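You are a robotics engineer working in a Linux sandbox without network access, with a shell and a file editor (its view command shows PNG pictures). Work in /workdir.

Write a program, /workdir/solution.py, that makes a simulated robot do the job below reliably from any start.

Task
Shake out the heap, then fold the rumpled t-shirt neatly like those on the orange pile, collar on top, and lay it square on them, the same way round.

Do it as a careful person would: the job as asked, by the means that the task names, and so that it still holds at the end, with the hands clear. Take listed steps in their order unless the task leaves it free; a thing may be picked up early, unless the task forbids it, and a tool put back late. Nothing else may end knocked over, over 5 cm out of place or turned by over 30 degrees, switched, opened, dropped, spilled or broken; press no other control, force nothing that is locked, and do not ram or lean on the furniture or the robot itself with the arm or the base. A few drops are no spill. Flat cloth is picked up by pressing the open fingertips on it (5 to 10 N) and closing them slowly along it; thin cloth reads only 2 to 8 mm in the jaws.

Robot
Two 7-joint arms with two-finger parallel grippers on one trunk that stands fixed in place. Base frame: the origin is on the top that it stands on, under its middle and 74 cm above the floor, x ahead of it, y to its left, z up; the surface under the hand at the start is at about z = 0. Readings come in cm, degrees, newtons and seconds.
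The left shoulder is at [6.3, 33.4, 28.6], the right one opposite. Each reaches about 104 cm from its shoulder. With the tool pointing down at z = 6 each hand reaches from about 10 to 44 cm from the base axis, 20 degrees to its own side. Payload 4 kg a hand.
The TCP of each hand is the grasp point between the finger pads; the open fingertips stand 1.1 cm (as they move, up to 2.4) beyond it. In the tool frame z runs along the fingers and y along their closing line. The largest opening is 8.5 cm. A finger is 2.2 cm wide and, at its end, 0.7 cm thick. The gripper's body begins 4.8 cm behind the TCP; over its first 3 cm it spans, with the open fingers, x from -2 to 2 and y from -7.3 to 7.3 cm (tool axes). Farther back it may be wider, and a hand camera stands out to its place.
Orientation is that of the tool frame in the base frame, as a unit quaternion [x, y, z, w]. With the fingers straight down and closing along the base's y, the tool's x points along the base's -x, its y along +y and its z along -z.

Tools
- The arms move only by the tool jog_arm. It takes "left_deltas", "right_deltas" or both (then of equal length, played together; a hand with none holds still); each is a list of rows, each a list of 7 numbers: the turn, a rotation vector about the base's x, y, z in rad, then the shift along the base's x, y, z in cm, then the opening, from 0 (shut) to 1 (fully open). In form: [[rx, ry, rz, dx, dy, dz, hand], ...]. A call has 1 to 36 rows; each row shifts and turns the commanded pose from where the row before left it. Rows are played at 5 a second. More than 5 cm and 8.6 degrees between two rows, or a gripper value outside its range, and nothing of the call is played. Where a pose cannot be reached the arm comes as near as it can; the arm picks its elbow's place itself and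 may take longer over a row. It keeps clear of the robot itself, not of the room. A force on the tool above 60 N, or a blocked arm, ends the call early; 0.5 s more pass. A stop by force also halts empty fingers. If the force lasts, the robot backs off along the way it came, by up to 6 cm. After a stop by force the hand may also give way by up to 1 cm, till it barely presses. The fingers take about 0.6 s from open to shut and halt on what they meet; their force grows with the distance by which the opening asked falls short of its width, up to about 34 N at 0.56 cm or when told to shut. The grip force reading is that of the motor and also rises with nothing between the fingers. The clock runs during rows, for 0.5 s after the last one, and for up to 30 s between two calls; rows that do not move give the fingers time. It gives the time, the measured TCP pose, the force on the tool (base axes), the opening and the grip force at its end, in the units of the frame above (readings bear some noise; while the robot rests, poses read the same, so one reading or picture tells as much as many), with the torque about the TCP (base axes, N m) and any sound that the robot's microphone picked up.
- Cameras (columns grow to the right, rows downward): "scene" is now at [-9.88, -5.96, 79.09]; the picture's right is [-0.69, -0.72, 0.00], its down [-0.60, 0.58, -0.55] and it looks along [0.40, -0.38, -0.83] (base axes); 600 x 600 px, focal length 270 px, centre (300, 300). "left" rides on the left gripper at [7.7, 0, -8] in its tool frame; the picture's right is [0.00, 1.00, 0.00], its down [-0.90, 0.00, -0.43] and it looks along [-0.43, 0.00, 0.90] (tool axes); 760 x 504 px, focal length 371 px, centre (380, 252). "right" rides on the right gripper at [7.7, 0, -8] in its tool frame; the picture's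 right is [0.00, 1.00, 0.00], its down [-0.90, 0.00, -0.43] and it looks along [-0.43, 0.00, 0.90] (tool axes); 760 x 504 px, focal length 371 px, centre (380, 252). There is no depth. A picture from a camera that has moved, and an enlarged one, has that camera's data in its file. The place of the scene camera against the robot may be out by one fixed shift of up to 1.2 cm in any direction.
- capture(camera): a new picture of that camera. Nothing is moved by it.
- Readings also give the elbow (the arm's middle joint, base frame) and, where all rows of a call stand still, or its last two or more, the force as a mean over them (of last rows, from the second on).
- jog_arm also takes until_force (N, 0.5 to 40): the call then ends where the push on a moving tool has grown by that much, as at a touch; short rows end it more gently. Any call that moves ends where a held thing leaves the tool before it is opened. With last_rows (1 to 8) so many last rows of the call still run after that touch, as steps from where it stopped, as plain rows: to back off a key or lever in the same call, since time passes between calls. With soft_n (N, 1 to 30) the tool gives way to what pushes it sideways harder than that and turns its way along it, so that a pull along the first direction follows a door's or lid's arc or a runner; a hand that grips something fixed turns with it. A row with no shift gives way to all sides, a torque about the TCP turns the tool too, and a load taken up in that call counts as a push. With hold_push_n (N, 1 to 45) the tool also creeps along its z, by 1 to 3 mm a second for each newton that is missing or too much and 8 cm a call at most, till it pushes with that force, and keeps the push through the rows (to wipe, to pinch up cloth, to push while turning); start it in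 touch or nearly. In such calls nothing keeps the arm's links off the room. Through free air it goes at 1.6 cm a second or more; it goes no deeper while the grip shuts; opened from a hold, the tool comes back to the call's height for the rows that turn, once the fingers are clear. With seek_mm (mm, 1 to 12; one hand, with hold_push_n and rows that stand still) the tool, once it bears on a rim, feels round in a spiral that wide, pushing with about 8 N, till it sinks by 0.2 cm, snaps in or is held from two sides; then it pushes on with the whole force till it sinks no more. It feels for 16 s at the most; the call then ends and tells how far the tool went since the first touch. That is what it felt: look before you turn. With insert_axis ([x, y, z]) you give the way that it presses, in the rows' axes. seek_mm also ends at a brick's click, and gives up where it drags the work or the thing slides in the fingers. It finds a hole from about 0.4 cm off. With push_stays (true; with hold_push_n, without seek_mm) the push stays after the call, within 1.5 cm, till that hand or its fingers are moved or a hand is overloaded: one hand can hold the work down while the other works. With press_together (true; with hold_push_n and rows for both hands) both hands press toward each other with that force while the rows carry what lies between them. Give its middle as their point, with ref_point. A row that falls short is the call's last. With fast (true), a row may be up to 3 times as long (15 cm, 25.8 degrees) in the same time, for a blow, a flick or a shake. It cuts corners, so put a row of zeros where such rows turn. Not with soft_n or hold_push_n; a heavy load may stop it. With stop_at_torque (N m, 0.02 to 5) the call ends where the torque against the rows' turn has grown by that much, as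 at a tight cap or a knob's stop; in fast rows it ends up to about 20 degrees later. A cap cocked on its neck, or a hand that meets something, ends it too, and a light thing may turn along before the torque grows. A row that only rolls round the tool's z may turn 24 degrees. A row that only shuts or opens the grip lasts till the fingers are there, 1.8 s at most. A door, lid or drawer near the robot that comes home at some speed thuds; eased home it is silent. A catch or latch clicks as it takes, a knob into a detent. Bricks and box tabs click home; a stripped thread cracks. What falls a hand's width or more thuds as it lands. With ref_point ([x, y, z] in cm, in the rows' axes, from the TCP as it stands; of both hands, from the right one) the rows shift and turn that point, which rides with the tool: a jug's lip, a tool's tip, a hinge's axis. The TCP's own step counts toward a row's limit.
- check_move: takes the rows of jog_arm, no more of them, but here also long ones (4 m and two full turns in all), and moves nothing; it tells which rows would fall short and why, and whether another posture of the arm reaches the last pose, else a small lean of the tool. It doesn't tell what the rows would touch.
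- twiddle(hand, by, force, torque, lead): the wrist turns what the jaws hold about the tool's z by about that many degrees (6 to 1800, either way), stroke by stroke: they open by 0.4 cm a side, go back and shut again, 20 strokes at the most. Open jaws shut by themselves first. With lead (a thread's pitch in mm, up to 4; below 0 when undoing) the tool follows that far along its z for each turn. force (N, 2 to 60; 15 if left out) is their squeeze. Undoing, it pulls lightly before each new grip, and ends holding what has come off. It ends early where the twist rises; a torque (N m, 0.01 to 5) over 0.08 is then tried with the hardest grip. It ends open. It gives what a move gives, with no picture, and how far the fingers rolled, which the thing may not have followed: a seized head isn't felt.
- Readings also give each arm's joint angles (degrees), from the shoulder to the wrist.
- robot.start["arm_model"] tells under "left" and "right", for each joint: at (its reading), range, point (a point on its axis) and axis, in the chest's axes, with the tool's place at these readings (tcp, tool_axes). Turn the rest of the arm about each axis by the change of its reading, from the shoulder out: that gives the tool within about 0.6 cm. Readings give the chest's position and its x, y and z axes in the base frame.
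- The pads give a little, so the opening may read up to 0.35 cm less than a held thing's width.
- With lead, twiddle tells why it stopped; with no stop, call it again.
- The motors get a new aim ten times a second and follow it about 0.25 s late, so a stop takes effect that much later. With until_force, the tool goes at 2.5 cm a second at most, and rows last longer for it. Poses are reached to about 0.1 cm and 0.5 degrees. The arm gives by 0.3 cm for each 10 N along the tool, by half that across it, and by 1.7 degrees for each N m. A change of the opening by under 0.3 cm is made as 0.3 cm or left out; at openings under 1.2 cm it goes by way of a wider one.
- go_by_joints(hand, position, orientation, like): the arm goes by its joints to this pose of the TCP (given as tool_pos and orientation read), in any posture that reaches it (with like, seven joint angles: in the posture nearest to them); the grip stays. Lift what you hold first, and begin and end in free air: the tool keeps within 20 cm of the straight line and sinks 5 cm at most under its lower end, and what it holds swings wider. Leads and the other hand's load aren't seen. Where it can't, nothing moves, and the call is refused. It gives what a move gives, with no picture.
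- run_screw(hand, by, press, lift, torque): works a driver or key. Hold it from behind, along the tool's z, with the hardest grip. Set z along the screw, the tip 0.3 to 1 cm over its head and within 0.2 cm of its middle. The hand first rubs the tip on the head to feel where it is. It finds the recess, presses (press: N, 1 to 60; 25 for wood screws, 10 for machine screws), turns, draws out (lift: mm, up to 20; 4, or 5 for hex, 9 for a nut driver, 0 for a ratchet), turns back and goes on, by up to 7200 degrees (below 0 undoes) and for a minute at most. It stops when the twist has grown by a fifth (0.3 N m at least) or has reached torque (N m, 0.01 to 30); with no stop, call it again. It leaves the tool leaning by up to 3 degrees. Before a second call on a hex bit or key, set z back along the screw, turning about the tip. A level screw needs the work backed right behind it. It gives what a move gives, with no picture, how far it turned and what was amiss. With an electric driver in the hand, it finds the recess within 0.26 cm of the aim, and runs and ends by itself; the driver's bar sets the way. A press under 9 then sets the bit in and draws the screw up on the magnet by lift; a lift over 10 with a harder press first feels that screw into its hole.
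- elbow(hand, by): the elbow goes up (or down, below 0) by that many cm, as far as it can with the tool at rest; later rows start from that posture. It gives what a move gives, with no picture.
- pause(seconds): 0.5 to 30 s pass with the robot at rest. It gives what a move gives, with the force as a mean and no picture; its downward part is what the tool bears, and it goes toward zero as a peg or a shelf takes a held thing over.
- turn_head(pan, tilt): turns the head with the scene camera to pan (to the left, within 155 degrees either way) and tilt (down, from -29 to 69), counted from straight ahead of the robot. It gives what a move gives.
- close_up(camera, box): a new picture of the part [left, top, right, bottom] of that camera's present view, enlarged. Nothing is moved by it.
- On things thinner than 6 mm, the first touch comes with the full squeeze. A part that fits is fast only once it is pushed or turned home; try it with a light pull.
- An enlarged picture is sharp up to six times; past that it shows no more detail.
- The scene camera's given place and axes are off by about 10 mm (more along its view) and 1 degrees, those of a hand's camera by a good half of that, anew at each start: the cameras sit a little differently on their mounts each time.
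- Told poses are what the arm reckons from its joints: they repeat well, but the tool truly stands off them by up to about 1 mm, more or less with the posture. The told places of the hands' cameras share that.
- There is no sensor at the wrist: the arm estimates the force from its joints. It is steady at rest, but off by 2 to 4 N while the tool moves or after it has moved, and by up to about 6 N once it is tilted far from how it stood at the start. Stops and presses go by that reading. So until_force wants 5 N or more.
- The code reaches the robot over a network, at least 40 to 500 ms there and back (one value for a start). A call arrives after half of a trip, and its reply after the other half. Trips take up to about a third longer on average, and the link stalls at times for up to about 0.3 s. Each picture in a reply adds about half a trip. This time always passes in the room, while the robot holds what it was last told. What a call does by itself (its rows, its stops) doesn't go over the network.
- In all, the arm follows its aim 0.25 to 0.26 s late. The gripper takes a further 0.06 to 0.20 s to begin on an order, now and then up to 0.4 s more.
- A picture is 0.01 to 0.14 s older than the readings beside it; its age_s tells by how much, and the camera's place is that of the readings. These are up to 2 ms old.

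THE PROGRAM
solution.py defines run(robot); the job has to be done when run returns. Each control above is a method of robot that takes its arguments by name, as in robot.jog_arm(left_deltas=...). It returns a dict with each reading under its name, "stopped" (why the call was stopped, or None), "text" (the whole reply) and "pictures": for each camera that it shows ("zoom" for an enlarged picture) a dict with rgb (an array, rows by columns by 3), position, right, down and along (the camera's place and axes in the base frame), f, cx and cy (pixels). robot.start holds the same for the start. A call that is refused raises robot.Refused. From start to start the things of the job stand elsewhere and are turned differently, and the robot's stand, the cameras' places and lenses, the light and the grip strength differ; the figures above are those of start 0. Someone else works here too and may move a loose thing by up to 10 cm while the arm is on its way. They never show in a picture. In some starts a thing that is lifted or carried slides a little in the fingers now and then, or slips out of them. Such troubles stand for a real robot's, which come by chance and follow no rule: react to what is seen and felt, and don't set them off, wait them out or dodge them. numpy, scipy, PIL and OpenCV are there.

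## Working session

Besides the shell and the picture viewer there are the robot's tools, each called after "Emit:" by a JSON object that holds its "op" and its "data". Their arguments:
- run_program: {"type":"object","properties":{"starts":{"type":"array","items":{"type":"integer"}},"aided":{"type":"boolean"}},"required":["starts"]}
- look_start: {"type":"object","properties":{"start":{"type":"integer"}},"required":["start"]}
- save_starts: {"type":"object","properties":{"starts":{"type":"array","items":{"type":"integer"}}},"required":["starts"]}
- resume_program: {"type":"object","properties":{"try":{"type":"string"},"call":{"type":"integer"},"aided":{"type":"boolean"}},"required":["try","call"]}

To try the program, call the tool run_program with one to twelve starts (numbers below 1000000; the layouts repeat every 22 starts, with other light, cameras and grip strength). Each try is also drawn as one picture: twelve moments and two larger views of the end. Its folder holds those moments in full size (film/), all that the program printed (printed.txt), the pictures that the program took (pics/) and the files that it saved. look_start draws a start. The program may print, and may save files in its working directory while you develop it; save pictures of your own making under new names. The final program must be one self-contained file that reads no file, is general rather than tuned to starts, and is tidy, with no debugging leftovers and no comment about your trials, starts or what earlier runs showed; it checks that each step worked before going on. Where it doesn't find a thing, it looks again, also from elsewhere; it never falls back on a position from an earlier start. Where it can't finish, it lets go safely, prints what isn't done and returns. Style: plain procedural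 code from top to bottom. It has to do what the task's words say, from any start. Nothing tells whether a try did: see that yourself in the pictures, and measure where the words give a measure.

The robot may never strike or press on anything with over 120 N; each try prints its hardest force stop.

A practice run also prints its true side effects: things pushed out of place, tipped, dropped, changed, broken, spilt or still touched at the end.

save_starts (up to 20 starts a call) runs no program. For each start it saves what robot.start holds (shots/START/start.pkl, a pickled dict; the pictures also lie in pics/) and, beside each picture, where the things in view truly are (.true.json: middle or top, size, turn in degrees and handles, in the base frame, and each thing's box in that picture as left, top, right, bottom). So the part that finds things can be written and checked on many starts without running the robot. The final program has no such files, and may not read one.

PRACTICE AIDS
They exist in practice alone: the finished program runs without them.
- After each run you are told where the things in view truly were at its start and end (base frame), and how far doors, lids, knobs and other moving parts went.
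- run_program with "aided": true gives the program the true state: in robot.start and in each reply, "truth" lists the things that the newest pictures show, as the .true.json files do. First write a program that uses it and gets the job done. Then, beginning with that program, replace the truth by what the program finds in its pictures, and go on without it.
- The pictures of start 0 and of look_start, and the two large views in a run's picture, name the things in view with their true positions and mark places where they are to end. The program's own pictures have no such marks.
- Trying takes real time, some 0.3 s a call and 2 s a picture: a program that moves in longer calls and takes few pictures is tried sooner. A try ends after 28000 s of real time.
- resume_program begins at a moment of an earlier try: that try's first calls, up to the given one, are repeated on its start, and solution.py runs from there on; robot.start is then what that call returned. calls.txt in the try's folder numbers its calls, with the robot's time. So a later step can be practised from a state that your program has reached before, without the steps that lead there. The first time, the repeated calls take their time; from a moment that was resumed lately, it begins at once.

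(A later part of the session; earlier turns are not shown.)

```bash
cd /workdir; cat src/70_grips.py src/75_shirt.py
```

```text
# ---------------------------------------------------------------- gripping and carrying cloth

INSET = 3.3  # cm from the cloth's edge to where the fingers meet in a pinch
CARRY = 6  # the number of points from a pinch to where the cloth hangs


def holds(hand):
    return known.pose[hand][6] == 0 and known.reading[hand + "_width"] > 0.1


def approach(paths, poses):
    """Bring the hands over the poses, with their elbows ready for the paths."""
    above = {}
    for hand, pose in poses.items():
        shifts = at(np.vstack([[0, 0], 4 * unit(np.arange(0, 360, 45))]), 8)
        options = changed(np.tile(pose, (len(shifts), 1)), shifts)
        beside = other_shape(hand, {**poses, **above}) if len(poses) == 2 else None
        above[hand] = options[np.argmin(strain(clearance(hand, options, beside)) + 0.3 * length(shifts[:, :2]))]
        if len(poses) == 1:
            make_way(hand, np.vstack([above[hand], paths[hand]]))
    travel(above)
    ready_elbows(paths)


def release(hands, onward=(0, 0)):
    """Open the fingers, brush the held bit of cloth on by that much, and take them up and out of it."""
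    options = []
    for part, rise in ((1, 0.3), (1, 3), (0.5, 0.3), (0.5, 3), (0, 0.3), (0, 3)) if hands else ():
        paths = {}
        for hand in hands:
            _, across, along = tool_turn(known.pose[hand]).as_matrix()[0].T
            pose = changed(known.pose[hand], abs(across[2]) * PINCH_OPENING / 2 * UP, PINCH_OPENING)
            brushed = changed(pose, part * at(onward, 0))
            paths[hand] = [pose, pose, brushed, changed(brushed, 7 * normed(rise * UP - along))]
        options.append((min(path_clearance(paths), 0.5), paths))
    if options:
        play(max(options, key=lambda option: option[0])[1], 3.5)


def pinch(paths, outward, opening=PINCH_OPENING):
    """Press the open fingertips on the cloth at the start of the paths and close them slowly along it.

    The inner finger stays where it is, while the outer one sweeps the cloth in to it. If a hand comes up empty,
    all let go again.
    """
    poses = {h: opened(paths[h][0], outward, opening)[0] for h in paths}
    approach(paths, poses)
    play({h: [changed(poses[h], z * UP) for z in (3.5, 0.6)] for h in paths})
    parts = np.r_[0, 0, 0, 0, np.linspace(0, 1, 8), 1, 1]
    play({h: [changed(known.pose[h], k * at(paths[h][0, :2] - poses[h][:2], 0), (1 - k) * opening) for k in parts]
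          for h in paths}, hold_push_n=8)
    log('PINCH',[known.reading[h+'_width'] for h in paths])
    if not all(holds(hand) for hand in paths):
        snap('missed',25)
        release(paths)
        raise Failed("the fingers shut on nothing")


def follow(paths, step=4.8, **options):
    """Play the paths of hands that hold cloth."""
    done = play({h: changed(path, opening=0) for h, path in paths.items()}, step, **options)
    if not all(holds(hand) for hand in paths):
        raise Failed("the shirt slipped from the fingers")
    if not done and known.reading["stopped"]:
        raise Failed("a hand was held up with the shirt in it")


def settle(hands):
    follow({h: [known.pose[h]] * 4 for h in hands})


def shake(hands, times=1):
    """Shake the hanging shirt with quick strokes down and up."""
    follow({h: [changed(known.pose[h], -drop * UP) for drop in (11, 11, 0, 0) * times] for h in hands}, 14, fast=True)


def stretch(most):
    """Draw the hands apart, step by step, until the cloth between them is taut. Gives the span that it has then."""
    least_pull = 2.0
    while True:
        apart = fingertips("left") - fingertips("right")
        pull = np.subtract(known.reading["right_force"], known.reading["left_force"]) @ normed(apart) / 2
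        log('  stretch',round(length(apart),1),round(pull,1))
        if pull > least_pull + 2.5:
            return length(apart) - 3
        least_pull = np.clip(pull, 0, least_pull)
        wider = {h: [changed(known.pose[h], 1.3 * sign * normed(apart))] * 2 for h, sign in SIGNS.items()}
        wider = {h: path[:1] for h, path in wider.items() if path_clearance({h: path}) > 0}
        if length(apart) > most - 1.3 or not wider:
            return length(apart)
        follow(wider)
        if length(fingertips("left") - fingertips("right")) < length(apart) + 0.5:
            return length(apart)


def plan_carry(starts, ends, outward=None, slack=15, turn=None):
    """(cost, paths) to lift cloth at the starts, carry it to the first of the ends, and go on through the others."""
    here, there = np.array(list(starts.values())), np.array([ends[h][0] for h in starts])
    if turn is None:
        before, after = (wrap(angle(p["left"] - p["right"]) - 90) for p in (starts, {h: ends[h][0] for h in ends}))
        turn = after - before
    spin = Rotation.from_rotvec(np.radians(turn) * UP)
    parts, rises = np.array([0, 0, 0, 0.3, 0.65, 1]), np.array([0, 0.15, 0.55, 0.9, 1, 1])
    offsets = here - here.mean(0), spin.inv().apply(there - there.mean(0))
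    points = np.array([here.mean(0) + k * (there - here).mean(0)
                       + Rotation.from_rotvec(np.radians(k[0] * turn) * UP).apply((1 - k) * offsets[0] + k * offsets[1])
                       for k in np.c_[parts, parts, rises]])
    points = {h: np.vstack([points[:, i], ends[h][1:]]) for i, h in enumerate(starts)}
    return plan_strokes(points, outward, slack, np.r_[parts, np.ones(len(next(iter(ends.values()))) - 1)] * turn)


def carry(paths, step=4.8):
    """Lift the cloth along the first part of the paths. Gives the rest of them."""
    follow({h: path[1:CARRY] for h, path in paths.items()}, step)
    rest = {h: path[CARRY - 1:] for h, path in paths.items()}
    ready_elbows(rest)
    return rest


# ---------------------------------------------------------------- the shirt's shape
# In the shirt's own frame the hem lies along x and the collar toward y.

HALF_OUTLINE = np.array([[17.7, 0], [17.6, 29.6], [21, 27.6], [27, 36.3], [17.3, 43.8], [6, 47.2], [0, 45.8]])
OUTLINE = np.vstack([HALF_OUTLINE, HALF_OUTLINE[-2::-1] * [-1, 1]])
SIDE_CORNERS = HALF_OUTLINE[[0, 3]]  # the hem's corner and the sleeve's tip
SIDE_GRIPS = SIDE_CORNERS + [[-INSET, 2], [-INSET, 0]]
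HALF_WIDTH, FOLDED_LENGTH = 10.5, 24.0


def area(mask):
    return mask.sum() * PIXEL ** 2


def signed_distance(mask):
    """How far (cm) each pixel lies outside the mask; below 0 inside."""
    return PIXEL * (distance_transform_edt(~mask) - distance_transform_edt(mask))


SHAPE = signed_distance(cv2.fillPoly(np.zeros((320, 320), np.uint8),
                                     [np.round((OUTLINE + [40, 16]) / PIXEL).astype(np.int32)], 1) > 0)


def off_shirt(points):
    """How far points of the shirt's frame lie outside its outline."""
    return map_coordinates(SHAPE, np.moveaxis((points + [40, 16]) / PIXEL, -1, 0)[::-1], order=1, mode="nearest")


def read(view, image, xy):
    """The values of an image of the plan view's size at the points."""
    return map_coordinates(image.astype(float), np.moveaxis((xy - view.xy[0, 0]) / PIXEL, -1, 0)[::-1], order=1, mode="nearest")


def shirt_view(view):
    """The plan view with the pile taken out of it, and with the shirt's patch and the seen part of its rim."""
    eye = view.pic["position"]
    on_top = eye[:2] + (view.xy - eye[:2]) * (eye[2] - known.pile_top) / (eye[2] - view.z)
    view.seen &= np.minimum(pile_distance(view.xy), pile_distance(on_top)) > 1.2
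    cloth = view.cloth & view.seen & (np.minimum(*wall_distances(view.xy)) > -8)
    view.shirt = [*blobs(cv2.morphologyEx(cloth.astype(np.uint8), cv2.MORPH_CLOSE, disc(0.8)), 60), cloth & False][0]
    view.bare = view.seen & ~view.shirt
    view.rim = view.xy[view.shirt & (signed_distance(view.bare) < 1.5 * PIXEL)]
    return view


def beyond_fold(points, fold):
    """How far points lie beyond a fold, which is [heading, distance from the shirt's middle]."""
    return (points - [0, 25]) @ unit(fold[0]) - fold[1]


def folded_over(points, fold):
    return points - 2 * np.maximum(beyond_fold(points, fold), 0)[..., None] * unit(fold[0])


def off_layers(points, fold):
    """How far points lie outside each of the two layers of the folded shirt."""
    beyond = beyond_fold(points, fold)
    return np.maximum([off_shirt(points), off_shirt(points - 2 * beyond[..., None] * unit(fold[0]))], beyond)


def radii(points, middle):
    """How far the points reach from the middle in each of 72 directions."""
    out = np.zeros(72)
    np.maximum.at(out, np.round(angle(points - middle) / 5).astype(int) % 72, length(points - middle))
    return out


def fit_sheet(view):
    """(misfit in cm, frame, fold) of the once folded shirt that matches the patch best."""
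    grid, edge = square((0, 25), 80, 1.0).reshape(-1, 2), between(np.vstack([OUTLINE, OUTLINE[:1]]), 6)
    middle = view.xy[view.shirt].mean(0)
    turned = np.array([np.roll(radii(view.xy[view.shirt], middle), -k) for k in range(72)])
    guesses = []
    for fold in [(heading, distance) for heading in range(0, 360, 10) for distance in range(0, 22, 3)]:
        body = grid[off_layers(grid, fold).min(0) < 0]
        errors = abs(turned - radii(body, body.mean(0))).mean(1)
        frame = np.array([*middle, 5.0 * errors.argmin()])
        guesses.append((errors.min(), *placed(-body.mean(0, keepdims=True), frame)[0], frame[2], *fold))
    to_bare, to_cloth, rim = signed_distance(view.bare), signed_distance(view.shirt), view.rim[::4]

    def misfit(x):
        model = placed(folded_over(edge, x[3:]), x[:3])
        uncovered = np.clip(read(view, to_cloth, model), 0, np.maximum(2 - 4 * read(view, to_bare, model), 0))
        return np.r_[off_layers(within(rim, x[:3]), x[3:]).min(0) / len(rim) ** 0.5, uncovered / len(edge) ** 0.5]

    best = min((least_squares(misfit, guess[1:], loss="soft_l1", f_scale=0.1, x_scale=[1, 1, 2, 3, 1], max_nfev=20)
                for guess in sorted(guesses)[:14]), key=lambda fit: length(fit.fun))
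    return length(best.fun), best.x[:3], best.x[3:]


def outermost(view, guess, way, radius):
    """The point of the shirt's rim near the guess that lies farthest that way; the guess itself where the rim is hidden."""
    near = view.rim[length(view.rim - guess) < radius]
    return near[np.argmax(near @ way)] if view.seen[length(view.xy - guess) < 2.5].all() and len(near) else guess


def free_sides(view):
    """(grips, outward heading) for each side of the spread shirt whose hem corner and sleeve lie free."""
    misfit, frame, fold = fit_sheet(view)
    log('sheet',round(misfit,2),fold,'area',area(view.shirt))
    dbg(view,'sheet',view.shirt,lines=[placed(folded_over(between(np.vstack([OUTLINE,OUTLINE[:1]]),10),fold),frame)])
    for side in (1, -1) if misfit < 1.4 else ():
        beyond = beyond_fold(SIDE_CORNERS * [side, 1], fold)
        layer = int(beyond.sum() > 0)
        corners, grips = (folded_over(points * [side, 1], fold) for points in (SIDE_CORNERS, SIDE_GRIPS))
        free = (abs(beyond) < 5) | ((off_layers(grips, fold)[1 - layer] > 1.5) & ((beyond > 0) == layer))
        hem, sleeve = placed(corners, frame)
        along = normed(sleeve - hem)
        outward = unit(angle(along) + 90 * side * (2 * layer - 1))
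        hem = outermost(view, outermost(view, hem, 0.6 * outward - along, 5) + 2 * along, outward, 1.2)
        edges = np.array([hem, outermost(view, sleeve, outward + 0.3 * along, 5)])
        if free.all() and pile_distance(edges).min() > 1.5 and view.shirt[length(view.xy - edges[1] + outward) < 2].any():
            yield edges - INSET * outward, angle(outward)


def facing_side(hem, sleeve):
    """1 if the print faces to the right of the line from the hem's corner to the sleeve that the shirt hangs by, else -1."""
    along = normed(SIDE_GRIPS[1] - SIDE_GRIPS[0])
    chest = within(square((0, 33), 28), np.array([*SIDE_GRIPS[0], angle(along)]))
    points = hem + chest[..., :1] * normed(sleeve - hem) - chest[..., 1:] * UP
    view = view_of(scene_picture(points[::110, ::110].reshape(-1, 3)), points)
    closed = solid(cv2.morphologyEx(view.cloth.astype(np.uint8), cv2.MORPH_CLOSE, disc(0.8)) > 0)
    log('front: cloth',area(closed),'seen',area(view.seen),'print',area(printed(view,closed))); keep('front',view.rgb); _pickle.dump((view,hem,sleeve,DEV.shirt),open(f'front_{DEV.n:03d}.pkl','wb'))
    if area(closed) < 250:
        raise Failed("the shirt does not hang open")
    camera_on_right = unit(angle(sleeve - hem) - 90) @ (known.scene["position"] - hem)[:2] > 0
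    return 1 if camera_on_right == (area(printed(view, closed)) > 4) else -1


def side_frame(view, frame, side):
    """The frame that has the shirt's straight edge on that side as its y axis; the given one lies near its middle."""
    frame = np.array([*placed([[side * HALF_WIDTH, 0]], frame)[0], frame[2]])
    for band in (6, 3):
        rim = within(view.rim, frame)
        rim = rim[(abs(rim[:, 0]) < band) & (abs(rim[:, 1] - 22.5) < 19)][::3]
        if len(rim) < 20 or np.ptp(rim[:, 1]) < 22:
            raise Failed("the folded edge was not seen")
        slope, offset = theilslopes(rim[:, 0], rim[:, 1], method="joint")[:2]
        frame = np.array([*placed([[offset, 0]], frame)[0], frame[2] - np.degrees(np.arctan(slope))])
    return frame


def measure_strip(view):
    """The measures of the shirt as it lies face up with both sides folded under; None if it does not lie so."""
    box, size, fill = box_of(view, view.shirt)
    white = view.xy[printed(view, view.shirt)]
    if not (40 < size[0] < 54 and 16 < size[1] < 31 and fill > 0.7 and len(white) * PIXEL ** 2 > 10):
        return None
    heading = box[2] - 90 * np.sign(within(white.mean(0), box)[0])
    frame = np.array([*placed([[0, -35]], [*white.mean(0), heading])[0], heading])
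    edges = {side: side_frame(view, frame, side) for side in (1, -1)}
    ends = np.array([placed([[0, 5], [0, 40]], edge) for edge in edges.values()])
    frame = np.array([*ends[:, 0].mean(0), angle(ends[:, 1].mean(0) - ends[:, 0].mean(0)) - 90])
    frame[:2] = placed([[0, np.percentile(within(view.xy[view.shirt], frame)[:, 1], 99) - 46.2]], frame)[0]
    return SimpleNamespace(frame=frame, edges=edges, widths=length(ends[0] - ends[1]),
                           hem=np.percentile(within(view.xy[view.shirt], frame)[:, 1], 1) - 0.4,
                           halves={side: -side * within(white.mean(0), edge)[0] for side, edge in edges.items()},
                           stray={side: (side * within(view.rim, edge)[:, 0]).max() for side, edge in edges.items()})
```

```bash
cd /workdir; cat src/80_opening.py src/85_folding.py
```

```text
# ---------------------------------------------------------------- shaking the shirt out

def find_shirt():
    """A plan view of the shirt from the scene camera, starting where it was last put."""
    size = 84
    for _ in range(4):
        view = shirt_view(watch(known.shirt, size, 0.5))
        expected, known.shirt = known.shirt, view.xy[view.shirt].mean(0) if view.shirt.any() else known.shirt
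        if view.shirt.any() and size == 84 and length(known.shirt - expected) < 14:
            dbg(view,'shirt',view.shirt); log('shirt area',area(view.shirt))
            return view
        size = 84 if view.shirt.any() else 170
    raise Failed("the shirt was not seen")


def take_heap(heap):
    """Take the top of the heap in the hand that reaches it best, deeper each time that the fingers shut on nothing."""
    hand = min(HANDS, key=lambda h: reach_cost(h, at([heap, heap], [5, 40])).sum() + 0.02 * length(heap - known.shoulder[h][:2]))
    path = plan_strokes({hand: at([heap] * 3, [0, 20, 40])}, 0, 90)[1][hand]
    pose = changed(path[0], opening=4.5)
    approach({hand: changed(path, 5 * UP)}, {hand: changed(pose, 9 * UP)})
    for z in (6.5, 3):
        play({hand: [changed(pose, z * UP), changed(pose, z * UP, 0)]})
        if holds(hand):
            return hand
    pinch({hand: path}, pose[3] + 90)
    return hand


def take_corner(hand, view, corner):
    """Pinch a corner of the shirt."""
    points = view.xy[view.shirt]
    outward = normed(corner - points[length(points - corner) < 5].mean(0))
    pinch(plan_strokes({hand: at([corner - INSET * outward] * 3, [0, 15, 30])}, angle(outward), 30)[1], angle(outward))


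def take_far_corner(view):
    """Pinch one of the corners that stand out most. Gives the hand."""
    middle, rim = view.xy[view.shirt].mean(0), view.rim
    corners = rim[np.unique(np.argmax(rim @ unit(np.arange(0, 360, 15)).T, 0))]
    grips = at(corners - INSET * normed(corners - middle), 0)
    sharpness = [area(view.shirt & (length(view.xy - corner) < 8)) for corner in corners]
    costs = [reach_cost(h, grips) + 0.15 * np.array(sharpness) - 0.3 * length(corners - middle) for h in HANDS]
    hand, corner = np.unravel_index(np.argmin(costs + np.random.default_rng().normal(0, 1, len(corners))), (2, len(corners)))
    take_corner(HANDS[hand], view, corners[corner])
    return HANDS[hand]


def trail(hand, high, low, tail):
    """Lift the shirt high and shake it, then draw it down and along so that its lowest tip lies on the table."""
    run, now, other = high - low, fingertips(hand), OTHER[hand]
    own = np.array([[0, 0, high], [run / 2, 0, (high + low) / 2], [run, 0, low]])

    def reach(frames):
        points = {hand: placed(own, frames), other: placed([[run - tail, 0, 0]] * 3, frames)}
        return (pair_cost(*(points[h][:, 2:] for h in HANDS)) + reach_cost(hand, points[hand]).max(1)
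                + 0.02 * length(frames[:, :2] - now[:2]))

    frame = best_frames([[-3, -5], [run + 4, -8], [run + 4, 8], [-3, 5]], reach)[0][1]
    own, known.shirt = placed(own, frame), placed([[run / 2, 0]], frame)[0]
    log('trail frame',frame)
    points = np.vstack([between([now, at(now + 0.3 * (own[0] - now), max(now[2], 0.6 * high)), own[0]], 2), own[1:]])
    path = plan_strokes({hand: np.vstack([now, points])}, slack=120)[1][hand]
    make_way(hand, path)
    follow({hand: path[1:2]})
    ready_elbows({hand: path[2:]})
    follow({hand: path[2:5]})
    shake([hand])
    follow({hand: path[5:]})
    return placed([[run - tail, 0]], frame)[0]


def take_tip(hand, expected):
    """Pinch the tip of the tail that trails from the other hand."""
    holder = fingertips(OTHER[hand])[:2]
    for _ in range(3):
        view = shirt_view(look_down(expected, 70, 0.5, [hand], 38))
        if view.shirt.any():
            points = view.xy[view.shirt]
            expected = points[np.argmax(points @ normed(expected - holder))]
            dbg(view,'tip',view.shirt,[expected,holder]); log('tip',expected)
            take_corner(hand, view, expected)
            return
    raise Failed("the shirt's tip was not seen")


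def pair_reach(points, frames):
    """The cost of the hands running through their points in each of the frames."""
    return pair_cost(*(placed(points[h], frames) for h in HANDS))


def spread_points(side, span, drop=35):
    """For each hand, the points that lay down a sheet which hangs from them; it comes to lie toward side * y."""
    return {h: np.array([[sign * span / 2, side * y, z] for y, z in
                         ((drop + 2.5, drop + 4), (drop + 2, drop - 1), (drop / 2 + 2, drop / 2 + 2.5), (1.5, 6), (0, 1))])
            for h, sign in SIGNS.items()}


@remembered
def spread_places():
    """(cost, frame, side) of the places for spreading the shirt, the best first."""
    places = []
    for side in (1, -1):
        def reach(frames):
            rim = placed([[x, side * y, 0] for x, y in ((-30, 0), (-15, 32), (0, 32), (15, 32), (30, 0))], frames)
            return pair_reach(spread_points(side, 53), frames) + 0.3 * np.minimum(*(reach_cost(h, rim) for h in HANDS)).sum(1)

        lying = np.array([[-28, -1], [28, -1], [18, 35], [-18, 35]]) * [1, side]
        places += [(cost, frame, side) for cost, frame in best_frames(lying, reach, 2)]
    return sorted(places, key=lambda place: place[0])


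def spread():
    """Stretch the shirt between the two hands, shake it out and lay it down."""
    starts, plans = {h: fingertips(h) for h in HANDS}, []
    for rough, frame, side in spread_places():
        ends = {h: placed(np.vstack([spread_points(side, 36)[h][:1], spread_points(side, 53)[h]]), frame) for h in HANDS}
        plans.append((*plan_carry(starts, ends, slack=90), frame, side))
        log('spread',rough,frame,side,plans[-1][0])
        if plans[-1][0] < 60:
            break
    _, paths, frame, side = min(plans, key=lambda plan: plan[0])
    known.shirt = placed([[0, 15 * side]], frame)[0]
    paths = carry(paths)
    wider = at(unit(frame[2]), 0) * (stretch(58) - 53) / 2
    paths = {h: changed(paths[h][1:], sign * wider) for h, sign in SIGNS.items()}
    follow({h: [path[0]] * 2 for h, path in paths.items()})
    shake(HANDS, 2)
    snap('hang')
    follow({h: path[1:] for h, path in paths.items()}, 4.0)
    release(HANDS)


def shake_out(hand):
    """With the shirt in one hand: find its lowest corner for the other hand, and spread it between them."""
    take_tip(OTHER[hand], trail(hand, 60, 26, 31))
    spread()


def open_heap(heap):
    """Pick up the heap and change over to one of its corners. Gives the hand that holds it then."""
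    hand = take_heap(heap)
    take_tip(OTHER[hand], trail(hand, 42, 8, 28))
    release([hand])
    return OTHER[hand]


# ---------------------------------------------------------------- folding
# Pairs of points are the hem's first and the collar's second; hem_hand is the hand that holds the hem.

SIDE_SPAN = length(SIDE_GRIPS[1] - SIDE_GRIPS[0])
CREASE_GRIPS = np.array([[HALF_WIDTH - INSET, 2.5, 0], [HALF_WIDTH - INSET, 43, 0]])


def by_hand(pair, first_hand):
    return dict(zip((first_hand, OTHER[first_hand]), pair))


def first_fold_points(side, hem_hand, span=SIDE_SPAN):
    """The points that lay the shirt face down as it hangs by one side, and fold that side over; it lies toward side * x."""
    crease = np.array([[-13.3, 41.8], [-9.3, 17.8], [0.3, 9.3]] + [[HALF_WIDTH, 1.5]] * 4)
    flap = np.array([[0, 1], [0, 1], [0.45, 0.89], [0.87, 0.5], [0, 0.8], [-0.7, 0.55], [-1, 0]])
    wider = span - SIDE_SPAN - np.linspace(0, 1.5, len(flap))
    pair = []
    for (x, y), part in zip(SIDE_GRIPS, (-0.5, 0.5)):
        across, up = (crease + (x - HALF_WIDTH) * flap).T
        pair.append(np.c_[side * across, y + part * wider, up])
    return by_hand(pair, hem_hand)


def second_fold_points(side, hem_hand, span=40.5, wider=0.0):
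    """The points that fold the far side under as the shirt hangs by a crease, and lay it face up with that toward side * x."""
    way = np.array([[7, 42], [7, 36], [-2.9, 26], [-14, 15], [-9.5, 17], [-0.5, 9.5], [7.6, 2]])
    across, up = (way + wider * np.array([[0, 1]] * 5 + [[0.5, 0.5], [1, 0]])).T
    return by_hand([np.c_[side * across, np.full(len(up), y), up] for y in (2.0, 3.0 + span)], hem_hand)


def stacking_points(left_side, half_span=8.9):
    """For each hand: where it takes the strip (in the strip's frame), and its points over the pile."""
    if STACK == 1:
        along, way = 24.6, ((15, 25.5), (13, 22.8), (0.4, 12.6), (-7, 5.2), (-10.2, 2.2))
    else:
        along, way, half_span = 43.2, ((11, 48), (11, 44), (-1.5, 31), (-15.5, 18), (-11, 20), (-1.5, 11.5), (8.9, 2.6)), half_span - 1
    xs = left_side * half_span * np.array([1, -1])
    return (by_hand([np.array([[x, along, 0]]) for x in xs], "left"),
            by_hand([placed([[y, -x, known.pile_top + z] for y, z in way], known.pile) for x in xs], "left"))


def stacking_side():
    """The side of the strip (along its x) that the left hand takes to lay it on the pile."""
    return min((1, -1), key=lambda side: pair_cost(*stacking_points(side)[1].values()))


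def plan_stacking(frame, width=2 * HALF_WIDTH):
    """(cost, paths, outward) to take the strip that lies in the frame to the pile."""
    grips, ends = stacking_points(stacking_side(), width / 2 - 1.6)
    outward = frame[2] + (-90 if STACK == 1 else 90)
    return (*plan_carry({h: placed(p, frame)[0] for h, p in grips.items()}, ends, outward, 0), outward)


def second_fold_reach(side, hem_hand, frames):
    return pair_reach({h: p[[0, 3, -1]] for h, p in second_fold_points(side, hem_hand).items()}, frames)


@remembered
def strip_frames():
    """Frames for the strip, and for each the cost of its lying there and being taken to the pile."""
    def fold_reach(frames):
        return np.minimum(*(second_fold_reach(1, h, frames) + second_fold_reach(-1, h, frames) for h in HANDS)) / 2

    grips = stacking_points(stacking_side())[0]
    places = best_frames([[-12, 0], [12, 0], [12, 47], [-12, 47]],
                         lambda frames: fold_reach(frames) + pair_reach(grips, frames), 18, 4, 9)
    frames = np.array([frame for _, frame in places])
    return frames, np.array([cost + 0.5 * plan_stacking(frame)[0] for cost, frame in places]) - fold_reach(frames)


def strip_places(side, hem_hand):
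    """(cost, frame) of the best places for the second fold."""
    frames, costs = strip_frames()
    costs = costs + second_fold_reach(side, hem_hand, frames)
    return [(costs[k], frames[k]) for k in np.argsort(costs)[:3]]


def first_fold_places(side, hem_hand):
    """(cost, frame) of the best places for the first fold."""
    points = {h: p[[0, 1, 3, -1]] for h, p in first_fold_points(side, hem_hand).items()}

    def reach(frames):
        return pair_reach(points, frames) + np.minimum(*(
            pair_reach(by_hand(CREASE_GRIPS[:, None] * [side, 1, 1], h), frames) + strip_places(-side, h)[0][0] for h in HANDS))

    return best_frames(np.array([[15, 0], [23, 36], [15, 46], [-12, 46], [-19, 38], [-15, 0]]) * [side, 1], reach, 3)


def showing_points(hem_hand, near):
    """Points from which the shirt hangs by one side, with its face or its back toward the scene camera."""
    points = by_hand(np.c_[[0, 0], SIDE_GRIPS[:, 1] - 19, SIDE_GRIPS[:, 0] + 31][:, None], hem_hand)

    def reach(frames):
        sight = frames[:, :2] - known.scene["position"][:2]
        return (pair_reach(points, frames) + 20 * (1 - abs((normed(sight) * unit(frames[:, 2])).sum(1)))
                + 0.1 * abs(length(sight) - 50) + 0.03 * length(frames[:, :2] - near))

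    frame = best_frames([[-4, -20], [4, -20], [4, 26], [-4, 26]], reach)[0][1]
    return {h: placed(p, frame) for h, p in points.items()}


def cheapest(plans, good_enough):
    """The plan that costs least (its first item), trying no more once one is good enough."""
    best = (np.inf,)
    for plan in plans:
        best = min(best, plan, key=lambda option: option[0])
        if best[0] < good_enough:
            break
    return best


def take_side(view):
    """Hang the spread shirt by the hem's corner and the sleeve of one side. Gives the hem's hand, or None if no side lies free."""
    options = [(pair_reach(by_hand(at(grips, 0)[:, None], h), np.zeros(3)), by_hand(at(grips, 0), h), outward, h)
               for grips, outward in free_sides(view) for h in HANDS]
    plan = cheapest(((*plan_carry(starts, showing_points(h, starts[h][:2]), outward, 30), outward, h)
                     for rough, starts, outward, h in sorted(options, key=lambda option: option[0]) if rough < 90), 60)
    log('take side',[round(o[0]) for o in options],plan[0])
    if plan[0] > 130 or path_clearance({h: opened(path[[0, 0]], plan[2]) for h, path in plan[1].items()}) < 0.3:
        return None
    _, paths, outward, hem_hand = plan
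    pinch(paths, outward)
    carry(paths)
    return hem_hand


def fold_first_side(hem_hand):
    """Lay the hanging shirt face down and fold the held side over. Gives the shirt's frame and the folded side."""
    span = min(stretch(42) - 1, SIDE_SPAN + 1.5)
    if span < 31:
        raise Failed("the hands do not hold one side of the shirt")
    eased = (span - length(fingertips("left") - fingertips("right"))) / 2 * normed(fingertips("left") - fingertips("right"))
    follow({h: [changed(known.pose[h], sign * eased)] for h, sign in SIGNS.items()})
    shake(HANDS, 1)
    settle(HANDS)
    starts = {h: fingertips(h) for h in HANDS}
    side = facing_side(starts[hem_hand], starts[OTHER[hem_hand]])
    points = first_fold_points(side, hem_hand, span)
    cost, paths, frame = cheapest(((*plan_carry(starts, {h: placed(p, frame) for h, p in points.items()}, slack=30), frame)
                                   for _, frame in first_fold_places(side, hem_hand)), 40)
    log('first fold',side,hem_hand,round(cost),frame,'span',span)
    known.shirt = placed([[0, 23]], frame)[0]
    paths = carry(paths)
    follow({h: [path[0]] * 3 + list(path[1:4]) for h, path in paths.items()}, 3.5)
    follow({h: path[4:] for h, path in paths.items()}, 2.5)
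    release(HANDS, -3.5 * side * unit(frame[2]))
    return frame, side


def fold_second_side(view, edge, side, face, wider=0.0):
    """Lift the shirt by its crease on that side, fold the far side under and lay it face up; face is -1 if it lies face down."""
    points = within(view.xy[view.shirt], edge)
    along = points[abs(side * points[:, 0] + INSET) < 1.2, 1]
    grips = placed([[-side * INSET, along.min() + 2.5, 0], [-side * INSET, along.max() - 3.8, 0]], edge)
    span, outward, side = length(grips[1] - grips[0]), edge[2] + 90 - 90 * side, side * face
    if not 35 < span < 45:
        raise Failed("the crease is not as long as the shirt")
    options = [(rough + pair_reach(by_hand(grips[:, None], h), np.zeros(3)), frame, h)
               for h in HANDS for rough, frame in strip_places(side, h)]
    plans = ((*plan_carry(by_hand(grips, hem_hand), {h: placed(p, frame) for h, p in
                                                     second_fold_points(side, hem_hand, span, wider).items()}, outward), frame)
             for _, frame, hem_hand in sorted(options, key=lambda option: option[0])[:4])
    cost, paths, frame = cheapest(plans, 50)
    log('second fold',side,[round(o[0]) for o in options],round(cost),frame,'span',span,'wider',wider)
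    pinch(paths, outward)
    known.shirt = placed([[0, 23]], frame)[0]
    paths = carry(paths, 4.0)
    settle(HANDS)
    snap('drapehang')
    follow({h: path[1:] for h, path in paths.items()}, 2.5)
    release(HANDS, 3.5 * side * unit(frame[2]))


def flaws(strip):
    """For each side of the strip, how far (cm) its edge is from where it should be, or something sticks out."""
    return {side: max(abs(strip.halves[side] - HALF_WIDTH) / 1.4, strip.stray[side] / 1.3) for side in (1, -1)}


def is_neat(strip):
    return max(flaws(strip).values()) < 1 and 19.5 < strip.widths.min() and strip.widths.max() < 23.2 and abs(strip.hem) < 2.5


def refold(view, strip):
    """Fold the strip's worse side anew."""
    side = min((1, -1), key=flaws(strip).get)
    fold_second_side(view, strip.edges[side], side, 1, np.clip(strip.halves[side] - HALF_WIDTH, -3, 3))


def stack(strip):
    """Lift the strip with both hands and lay it on the pile, halved."""
    measure_pile(look_down(known.pile, 48, known.pile_top), known.shirt)
    cost, paths, outward = plan_stacking(strip.frame, strip.widths.mean())
    log('stack',STACK,round(cost))
    pinch(paths, outward)
    paths = carry(paths, 3.5)
    settle(HANDS)
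    snap('over',26)
    follow({h: path[1:] for h, path in paths.items()}, 2.5)
    known.shirt = known.pile[:2]
    snap('down',22)
    release(HANDS, (-1.5 if STACK == 1 else 3.5) * unit(known.pile[2]))
```

```bash
cd /workdir; cat dev/e5.py dev/devtools.py dev/mk.sh; cat /tmp/pts.py; cat dev/t_dry.py dev/fakebot.py; cat dev/sum.py dev/m.py
```

```text
STACK=1
def work():
    refolds, shaken = 0, False
    for step in range(14):
        if _time.time()-DEV.t0>WALL: log('! out of wall time'); return
        try:
            holding = [h for h in HANDS if holds(h)]
            release([h for h in HANDS if not known.pose[h][6] and h not in holding[:1]])
            if holding:
                shake_out(holding[0]); shaken=True
                continue
            view = find_shirt(); save_state()
            strip = measure_strip(view) if shaken else None
            if strip:
                log('! strip',strip.widths,strip.halves,strip.stray,'hem',strip.hem,is_neat(strip)); dbg(view,'strip',view.shirt,lines=[placed([[-10.5,0],[10.5,0],[10.5,47],[-10.5,47]],strip.frame)])
                if is_neat(strip) or refolds>0 or _time.time()-DEV.t0>WALL-500:
                    v=shirt_view(look_down(known.shirt,64,0.8)); dbg(v,'stripclose',v.shirt,lines=[placed([[-10.5,0],[10.5,0],[10.5,47],[-10.5,47]],strip.frame)])
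                    stack(strip)
                    v=look_down(known.pile[:2],44,known.pile_top+1.5); dbg(v,'endclose',lines=[placed(np.array([[1,1],[1,-1],[-1,-1],[-1,1]])*known.pile_size/2,known.pile)])
                    v=watch(known.pile[:2],50,known.pile_top+1.5); dbg(v,'end'); log('! done')
                    return
                refolds+=1; refold(view,strip)
            elif not shaken or area(view.shirt)<600:
                shake_out(open_heap(known.shirt)); shaken=True
            else:
                hem_hand=take_side(view)
                if hem_hand is None:
                    shake_out(take_far_corner(view)); continue
                frame,side=fold_first_side(hem_hand); refolds=0
                view=find_shirt(); save_state(); edge=side_frame(view,frame,side); log('! edge',within(edge[:2],frame),wrap(edge[2]-frame[2]))
                dbg(view,'z',view.shirt,lines=[placed([[0,0],[0,46]],edge),placed(OUTLINE,frame)])
                fold_second_side(view,edge,side,-1)
        except Failed as why:
            log('FAILED',why,[f.name for f in _tb.extract_tb(_sys.exc_info()[2])][1:])
import sys as _sys
WALL=3500
@guarded
def run(robot):
    global STACK
    begin(Logged(robot)); STACK=VARIANT[start_no()%22]
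    shots=survey(); log('room',known.room,'mount',known.mount)
    map_reach()
    known.shirt=find_pile_and_heap([p for _,p in shots]); log('pile',known.pile,known.pile_size,known.pile_top,'heap',known.shirt)
    work()
VARIANT={i:2 if i in(5,6,13,20) else 1 for i in range(22)}
# practice-only wrapper: logs calls and the true state
import time as _time, pickle as _pickle, os as _os, traceback as _tb
np.set_printoptions(precision=1,suppress=True,linewidth=220)
DEV=SimpleNamespace(f=open('log.txt','a'),t0=_time.time(),n=0,shirt=None,truth=None,k=0)
def log(*a): print(*a,file=DEV.f,flush=True)
def _note(r):
    if r.get('truth'):
        DEV.truth=r['truth']
        for t in r['truth']:
            if 'club' in t['name']: DEV.shirt=t
def own(i): return np.array(DEV.shirt['own_corners'][i])
def save_state():
    d={k:v for k,v in vars(known).items() if k not in('robot',)}
    _pickle.dump(d,open(f'state_{DEV.n}.pkl','wb')); log('## state saved at call',DEV.n)
def load_state(robot,path):
    vars(known).update(_pickle.load(open(path,'rb'))); known.robot=robot; DEV.n=int(path.split('_')[-1][:-4])
def keep(name,img):
    DEV.k+=1; cv2.imwrite(f'dbg_{DEV.n:03d}_{name}.png',np.ascontiguousarray(img[...,::-1]) if img.ndim==3 else img)
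class Logged:
    def __init__(s,r): s.r=r; s.start=r.start; s.Refused=r.Refused; _note(r.start)
    def __getattr__(s,name):
        def f(**k):
            t=_time.time(); r=getattr(s.r,name)(**k); _note(r); DEV.n+=1
            if 'left_tool_pos' in r:
                with open('calls.pkl','ab') as fh: _pickle.dump((name,k,{a:b for a,b in r.items() if a not in('pictures','truth')}),fh)
            if 'left_tool_pos' in r:
                extra=[l[:230] for l in r['text'].split('\n') if not l.startswith(('left_','right_','chest','head','time','left joints','right joints','stop'))]
                rows=len(k.get('left_deltas',k.get('right_deltas',[])))
                o=' '.join(f"{h[0].upper()}{np.array(r[h+'_tool_pos'])} y{known.pose[h][3]:.0f} l{known.pose[h][4]:.0f},{known.pose[h][5]:.0f} w{r[h+'_width']} F{np.array(r[h+'_force'])}" for h in HANDS if h+'_deltas' in k or not rows)
                log(f"[{DEV.n} {name}{rows} t={r['time']} wall={_time.time()-t:.0f}/{_time.time()-DEV.t0:.0f}]",o,r['stopped'] or '',extra or '')
                for h in HANDS:
                    e=length(arm_shape(h,known.pose[h])[0][0][-4]-r[h+'_elbow'])
                    if e>10 and h+'_deltas' in k: log('      ELBOW',h,'off by',round(e),r[h+'_joint angles'])
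                if DEV.shirt and DEV.shirt!=getattr(DEV,'last',None): DEV.last=t=DEV.shirt; log('      own',t['own_corners'],'neck',t['neck'],'open',t['lies_open'],'top',t['top_z'])
            else: log(f'[{DEV.n} {name} {k if name!="check_move" else r["text"]}]')
            return r
        return f
def dbg(view,name,blob=None,pts=(),lines=()):
    im=view.rgb.copy(); im[~view.seen]//=2; labels=[]
    px=lambda p: tuple(np.round((np.asarray(p)[:2]-view.xy[0,0])/PIXEL).astype(int).tolist())
    if blob is not None: cv2.drawContours(im,cv2.findContours(blob.astype(np.uint8),cv2.RETR_EXTERNAL,cv2.CHAIN_APPROX_NONE)[0],-1,(255,255,0),1)
    for l in lines: cv2.polylines(im,[np.array([px(p) for p in l])],True,(0,255,0),1)
    for p in pts: cv2.circle(im,px(p),2,(0,255,0),-1)
    if DEV.shirt:
        for i,c in enumerate(DEV.shirt['own_corners']+[DEV.shirt['neck']]): cv2.circle(im,px(c),2,(0,0,255),-1); labels.append(('0123N'[i],px(c)))
    im=np.ascontiguousarray(np.rot90(im[::-1],1)); n=len(im)
    for t,(u,v) in labels: cv2.putText(im,t,(n-1-v,n-1-u),0,0.4,(0,255,255),1)
    keep(name,im)
    _pickle.dump((dict(view.pic),view.xy[len(view.xy)//2,len(view.xy)//2],len(view.xy)*PIXEL,view.z,DEV.shirt,{k:getattr(known,k,None) for k in('room','pile','pile_size','pile_top','pose','shoulder')}),open(f'view_{DEV.n:03d}_{name}.pkl','wb'))
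def snap(name,r=38):
    m=np.mean([fingertips(h) for h in HANDS if not known.pose[h][6]],0); m[2]=max(m[2]-18,m[2]/2)
    keep(name,take_picture('scene',m+r*np.array([known.scene['right'],-known.scene['right']]))['rgb'])
def start_no(): return int(_os.getcwd().split('start')[-1].split('_')[0])
def guarded(f):
    def g(robot):
        try: f(robot)
        except Exception: log(_tb.format_exc()); print(_tb.format_exc()[-300:])
    return g
#!/bin/bash
# practice build: sources + logging + an experiment
cd /workdir; cat $(ls src/*.py | grep -v 99_) dev/devtools.py $1 > solution.py; python3 -m py_compile solution.py && echo built; date
SIDE_SPAN = length(SIDE_GRIPS[1] - SIDE_GRIPS[0])
END_GRIP = 8.4
TILT=7
def by_hand(pair, first_hand):
    return dict(zip((first_hand, OTHER[first_hand]), pair))
def over(start, crease, land):
    """The points over which a held point goes to its mirror image beyond a point of the crease."""
    out = np.asarray(start, float)[:2] - crease
    rise = length(out) * np.array([0.55, 0.72, 0.52]) + 1.5
    return at(crease + np.outer([0.65, 0, -0.65, -1], out), np.r_[rise, land])
def first_fold_points(side, span=SIDE_SPAN):
    down, pair = unit(180 - TILT), []
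    for grip, part in zip(SIDE_GRIPS, (-0.5, 0.5)):
        heights = np.array([43, 38.5, 32, 19]) - (grip - [HALF_WIDTH, 20]) @ down
        laying = at(grip + np.outer(heights + [-1, 3, 0.5, -1], down), heights)
        flap = grip[0] - HALF_WIDTH
        turning = np.array([[0.3, 9.3]] + [[HALF_WIDTH, 1.5]] * 4) + flap * np.array([[0.45, 0.89], [0.87, 0.5], [0, 0.8], [-0.7, 0.55], [-1, 0]])
        points = np.vstack([laying, np.insert(turning, 1, grip[1], 1)])
        points[:, 1] += part * (span - SIDE_SPAN - np.linspace(0, 1.5, len(points)))
        pair.append(points * [side, 1, 1])
    return pair
def second_fold_points(side):
    return [np.vstack([at(g,0),at(g,2),over(g,[HALF_WIDTH,g[1]],1.8)])*[-side,1,1] for g in SIDE_GRIPS]
def half_fold_points():
    return [np.vstack([[x,INSET,0],over([x,INSET],[x,23],2.5)]) for x in (END_GRIP,-END_GRIP)]
def stacking_points():
    way=((-12,24),(-11.5,20),(-1.5,11),(5,5),(8,2))
    return [placed([[x,y,known.pile_top+z] for x,z in way],known.pile) for y in (END_GRIP,-END_GRIP)]
LYING=np.array([[10.5,0],[10.5,46],[-6,47.2],[-17.3,43.8],[-27,36.3],[-21,27.6],[-17.7,28],[-17.7,0]])
import os,sys; sys.path.insert(0,'/workdir/dev')
exec(open('/workdir/solution.py').read().replace("open('log.txt','a')","open('/dev/null','a')")); exec(open('/workdir/dev/fakebot.py').read())
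from layouts import *
import json,time
def short(a):
    k=a[0]
    return f'spread {a[4]:.0f}' if k=='spread' else f'take {a[2]:.0f}' if k=='take side' else f'Z{a[1]}{a[2][0]} {a[3]}' if k=='first fold' else f'D {a[3]} {a[4].round()}' if k=='second fold' else ' '.join(map(str,a))
def log(*a):
    if not str(a[0]).startswith(('[','  ','stretch','trail','!','PINCH')): print(short(a),end=' | ')
def low():
    if b.low[0]<0.3: print('LOW',b.low[0],b.low[1],b.low[2][:3],end=' | ')
    b.low=(9,None)
snap=dbg=save_state=lambda *a,**k:None
def start_no(): return i
def take_tip(hand,expected):
    travel({hand:viewing_poses(hand,at(expected,0),38,{})[0]}); way=angle(expected-fingertips(OTHER[hand])[:2])
    pinch(plan_strokes({hand: at([expected] * 3, [0, 15, 30])}, way, 30)[1],way)
def watch(middle,size,z): stand_back(at(middle,z),0.4*size)
_ld=look_down
plan_view=take_picture=measure_pile=lambda *a:None
shirt_view=lambda v:SimpleNamespace(shirt=None)
W=SimpleNamespace()
def take_far_corner(v): raise SystemError('no side')
_pc=plan_carry
def find_shirt():
    watch(known.shirt,84,0.5); low(); W.n+=1
    if W.n>5: raise SystemError('loop')
    xy=placed(square((0,23.5),47).reshape(-1,2),W.frame); return SimpleNamespace(xy=xy,shirt=abs(within(xy,W.frame)[:,0])<10.5)
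area=lambda m:1000
_log=log
def log(*a):
    if a[0]=='FAILED':
        W.n+=2
        if W.n>7: raise SystemError('loop')
    if a[0]=='spread': W.frame,W.side,W.state=a[2],a[3],'sheet'
    if a[0]=='first fold': W.frame,W.state=a[4],'z'
    if a[0]=='second fold': W.frame,W.state=a[4],'strip'
    _log(*a)
def free_sides(view):
    for s in ((1,-1) if MODE<2 else (1,)):
        g=placed(np.array([[14.4*s,33*W.side],[23*s,0]]),W.frame); yield g,W.frame[2]+(90-90*s)+15*s*W.side
def facing_side(h,s): return 1 if MODE%2 else -1
def side_frame(view,frame,side): return np.r_[placed([[side*10.5,0]],frame)[0],frame[2]]
def measure_strip(view):
    if W.state=='strip': return SimpleNamespace(frame=W.frame,edges={s:side_frame(0,W.frame,s) for s in(1,-1)},widths=np.array([21,21.]),hem=0,halves={1:10.5,-1:10.5},stray={1:0,-1:0})
for a in sys.argv[1:]:
    i,MODE=map(int,a.split('.')); W.n=0; W.frame=np.zeros(3); W.state='heap'; spread_places.cache_clear(); strip_frames.cache_clear()
    b=Bot(i); begin(b); known.room=np.array(ROOM[i%22],float); known.pile=np.array(PILE[i],float); known.pile_size=np.array([23,21.]); known.pile_top=4.1; known.scene=b.start['pictures']['scene']
    known.scene={k:np.array(v) for k,v in known.scene.items()}
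    if i==4: known.pile=np.array([0.1,54.8,-22])
    if abs(wrap(known.pile[2]-known.room[0]))>90: known.pile[2]+=180
    t=time.time(); map_reach(); STACK=VARIANT[i]
    known.shirt=[np.array(t['centre'][:2]) for t in json.load(open(f'/workdir/shots/{i}/pics/000_scene.true.json'))['things'] if 'club' in t['name']][0]
    print(a,end=': ')
    try:
        travel({h:viewing_poses(h,at([35,15*SIGNS[h]],0),42,{})[0] for h in HANDS[:1]}); work(); low()
    except Exception: print('    EXC',_tb.format_exc().strip().split('\n')[-1],[f.name for f in _tb.extract_tb(sys.exc_info()[2])])
    print('cpu',round(time.time()-t,1),'sim',b.r['time'],'resets',b.resets,flush=True)
# kinematic stand-in for catching plain bugs before a real try (exec'd after solution.py)
import pickle
class Bot:
    Refused=RuntimeError
    def __init__(s,i):
        s.start=pickle.load(open(f'/workdir/shots/{i}/start.pkl','rb')); s.r={k:v for k,v in s.start.items() if k!='pictures'}; s.low=(9,None); s.resets=0
    def jog_arm(s,**k):
        r=s.r=dict(s.r); r['stopped']=None; r['text']=''
        n=len(k.get('left_deltas',k.get('right_deltas',[]))); assert 0<n<=36
        for i in range(n):
            P={}
            for h in HANDS:
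                if h+'_deltas' in k:
                    row=k[h+'_deltas'][i]; lim=3 if k.get('fast') else 1
                    assert np.linalg.norm(row[3:6])<=5*lim and np.degrees(np.linalg.norm(row[:3]))<=8.6*lim,row
                    r[h+'_tool_pos']=list(np.add(r[h+'_tool_pos'],row[3:6])); r[h+'_orientation']=list((Rotation.from_rotvec(row[:3])*Rotation.from_quat(r[h+'_orientation'])).as_quat()); r[h+'_width']=max(row[6]*8.5,0.25)
                P[h]=poses_of(r[h+'_tool_pos'],Rotation.from_quat(r[h+'_orientation']),r[h+'_width'])[0]
                j=np.array([r[h+'_joint angles']])
                for _ in range(3): j=stepped(h,j,P[h])
                r[h+'_joint angles']=list(j[0])
            for h in HANDS:
                c=clearance(h,P[h],arm_shape(OTHER[h],P[OTHER[h]],np.array(r[OTHER[h]+'_joint angles']))[0],np.array(r[h+'_joint angles']))[0]
                if c<s.low[0] and h+'_deltas' in k: s.low=(round(c,1),h,P[h].round(),np.round(r[h+'_joint angles']))
        r['time']=round(r['time']+0.5+0.2*n,1)
        return r
    def go_by_joints(s,hand,position,orientation,like):
        s.r=dict(s.r); s.r[hand+'_joint angles']=like; s.r['time']+=2; s.resets+=1; return s.r
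    def elbow(s,hand,by):
        s.r=dict(s.r); j=np.array([s.r[hand+'_joint angles']]); s.r['time']+=1.5; s.resets+=1
        for _ in range(12):
            j[0,2]-=np.sign(j[0,2])*min(max(abs(j[0,2])-20,0),6); j=stepped(hand,j,known.pose[hand],np.arange(7)!=2)
        s.r[hand+'_joint angles']=list(j[0]); return s.r
import sys,re,glob
run=sys.argv[1]
def r1(l): return re.sub(r'(\.\d)\d+',r'\1',re.sub(' +',' ',l.replace('np.float64','').replace('(','').replace(')','').replace("'",'')))
for d in ([f'/workdir/runs/{run}_start{s}' for s in sys.argv[2:]] or sorted(glob.glob(f'/workdir/runs/{run}_start*'))):
    out=[]; n=0; last=''
    for l in open(d+'/log.txt'):
        l=l.rstrip(); m=re.match(r'\[(\d+) (\w+)',l)
        if m:
            n=m.group(1)
            if 'left the tool' in l: out.append(f'{n}:SLIP')
            elif re.search(r'stopped|out of reach|blocked',l) and m.group(2)!='elbow': out.append(f'{n}:'+re.search(r'(stopped|out of reach|blocked).{0,30}',l).group(0))
            w=re.search(r'wall=\d+/(\d+)',l); wall=w.group(1) if w else wall
        elif l.startswith('PINCH'): out.append('P'+l[6:].replace(' ','').replace('0.','.'))
        elif l.startswith('  File'): out.append(l.split()[-1])
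        elif l.startswith('  stretch'):
            if out[-1].startswith('st'): out.pop()
            out.append('st'+'/'.join(l.split()[1:]))
        elif l.startswith('sheet'): out.append(f'{n}:sheet '+l.split()[1])
        elif l.startswith('take side'): out.append('take '+r1(l.split()[-1]))
        elif l.startswith('first fold'): out.append(f'{n}:Z '+' '.join(l.split()[2:5]))
        elif l.startswith('second fold'): out.append(f'{n}:D '+r1(l.split(']',1)[1].split()[0]))
        elif l.startswith('FAILED'):
            t=f'F {l[7:30]}@'+r1(l.split('[')[-1].split(',')[-3 if l.count(',')>2 else 0])
            if t!=last: out.append(f'{n}:'+t)
            last=t; continue
        elif l.startswith(('stack','!')): out.append(f'{n}:'+r1(l))
    print(d.split('start')[-1],f'({wall}s)',' '.join(out))
# m.py RUN cols width pattern[,pattern] [starts]: montage of debug pictures
import sys,glob,re; sys.path.insert(0,'/workdir/dev'); from mont import mont
run,cols,w,pat=sys.argv[1:5]; fs=[]
for d in ([f'/workdir/runs/{run}_start{s}' for s in sys.argv[5:]] or sorted(glob.glob(f'/workdir/runs/{run}_start*'))):
    fs+=[f for f in sorted(glob.glob(d+'/dbg_*.png')) if f.split('_')[-1][:-4] in pat.split(',')]
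mont(fs,'/workdir/view/m.png',int(cols),int(w),[f.split('start')[-1].replace('/dbg_',' ')[:-4] for f in fs]); print(len(fs))
```

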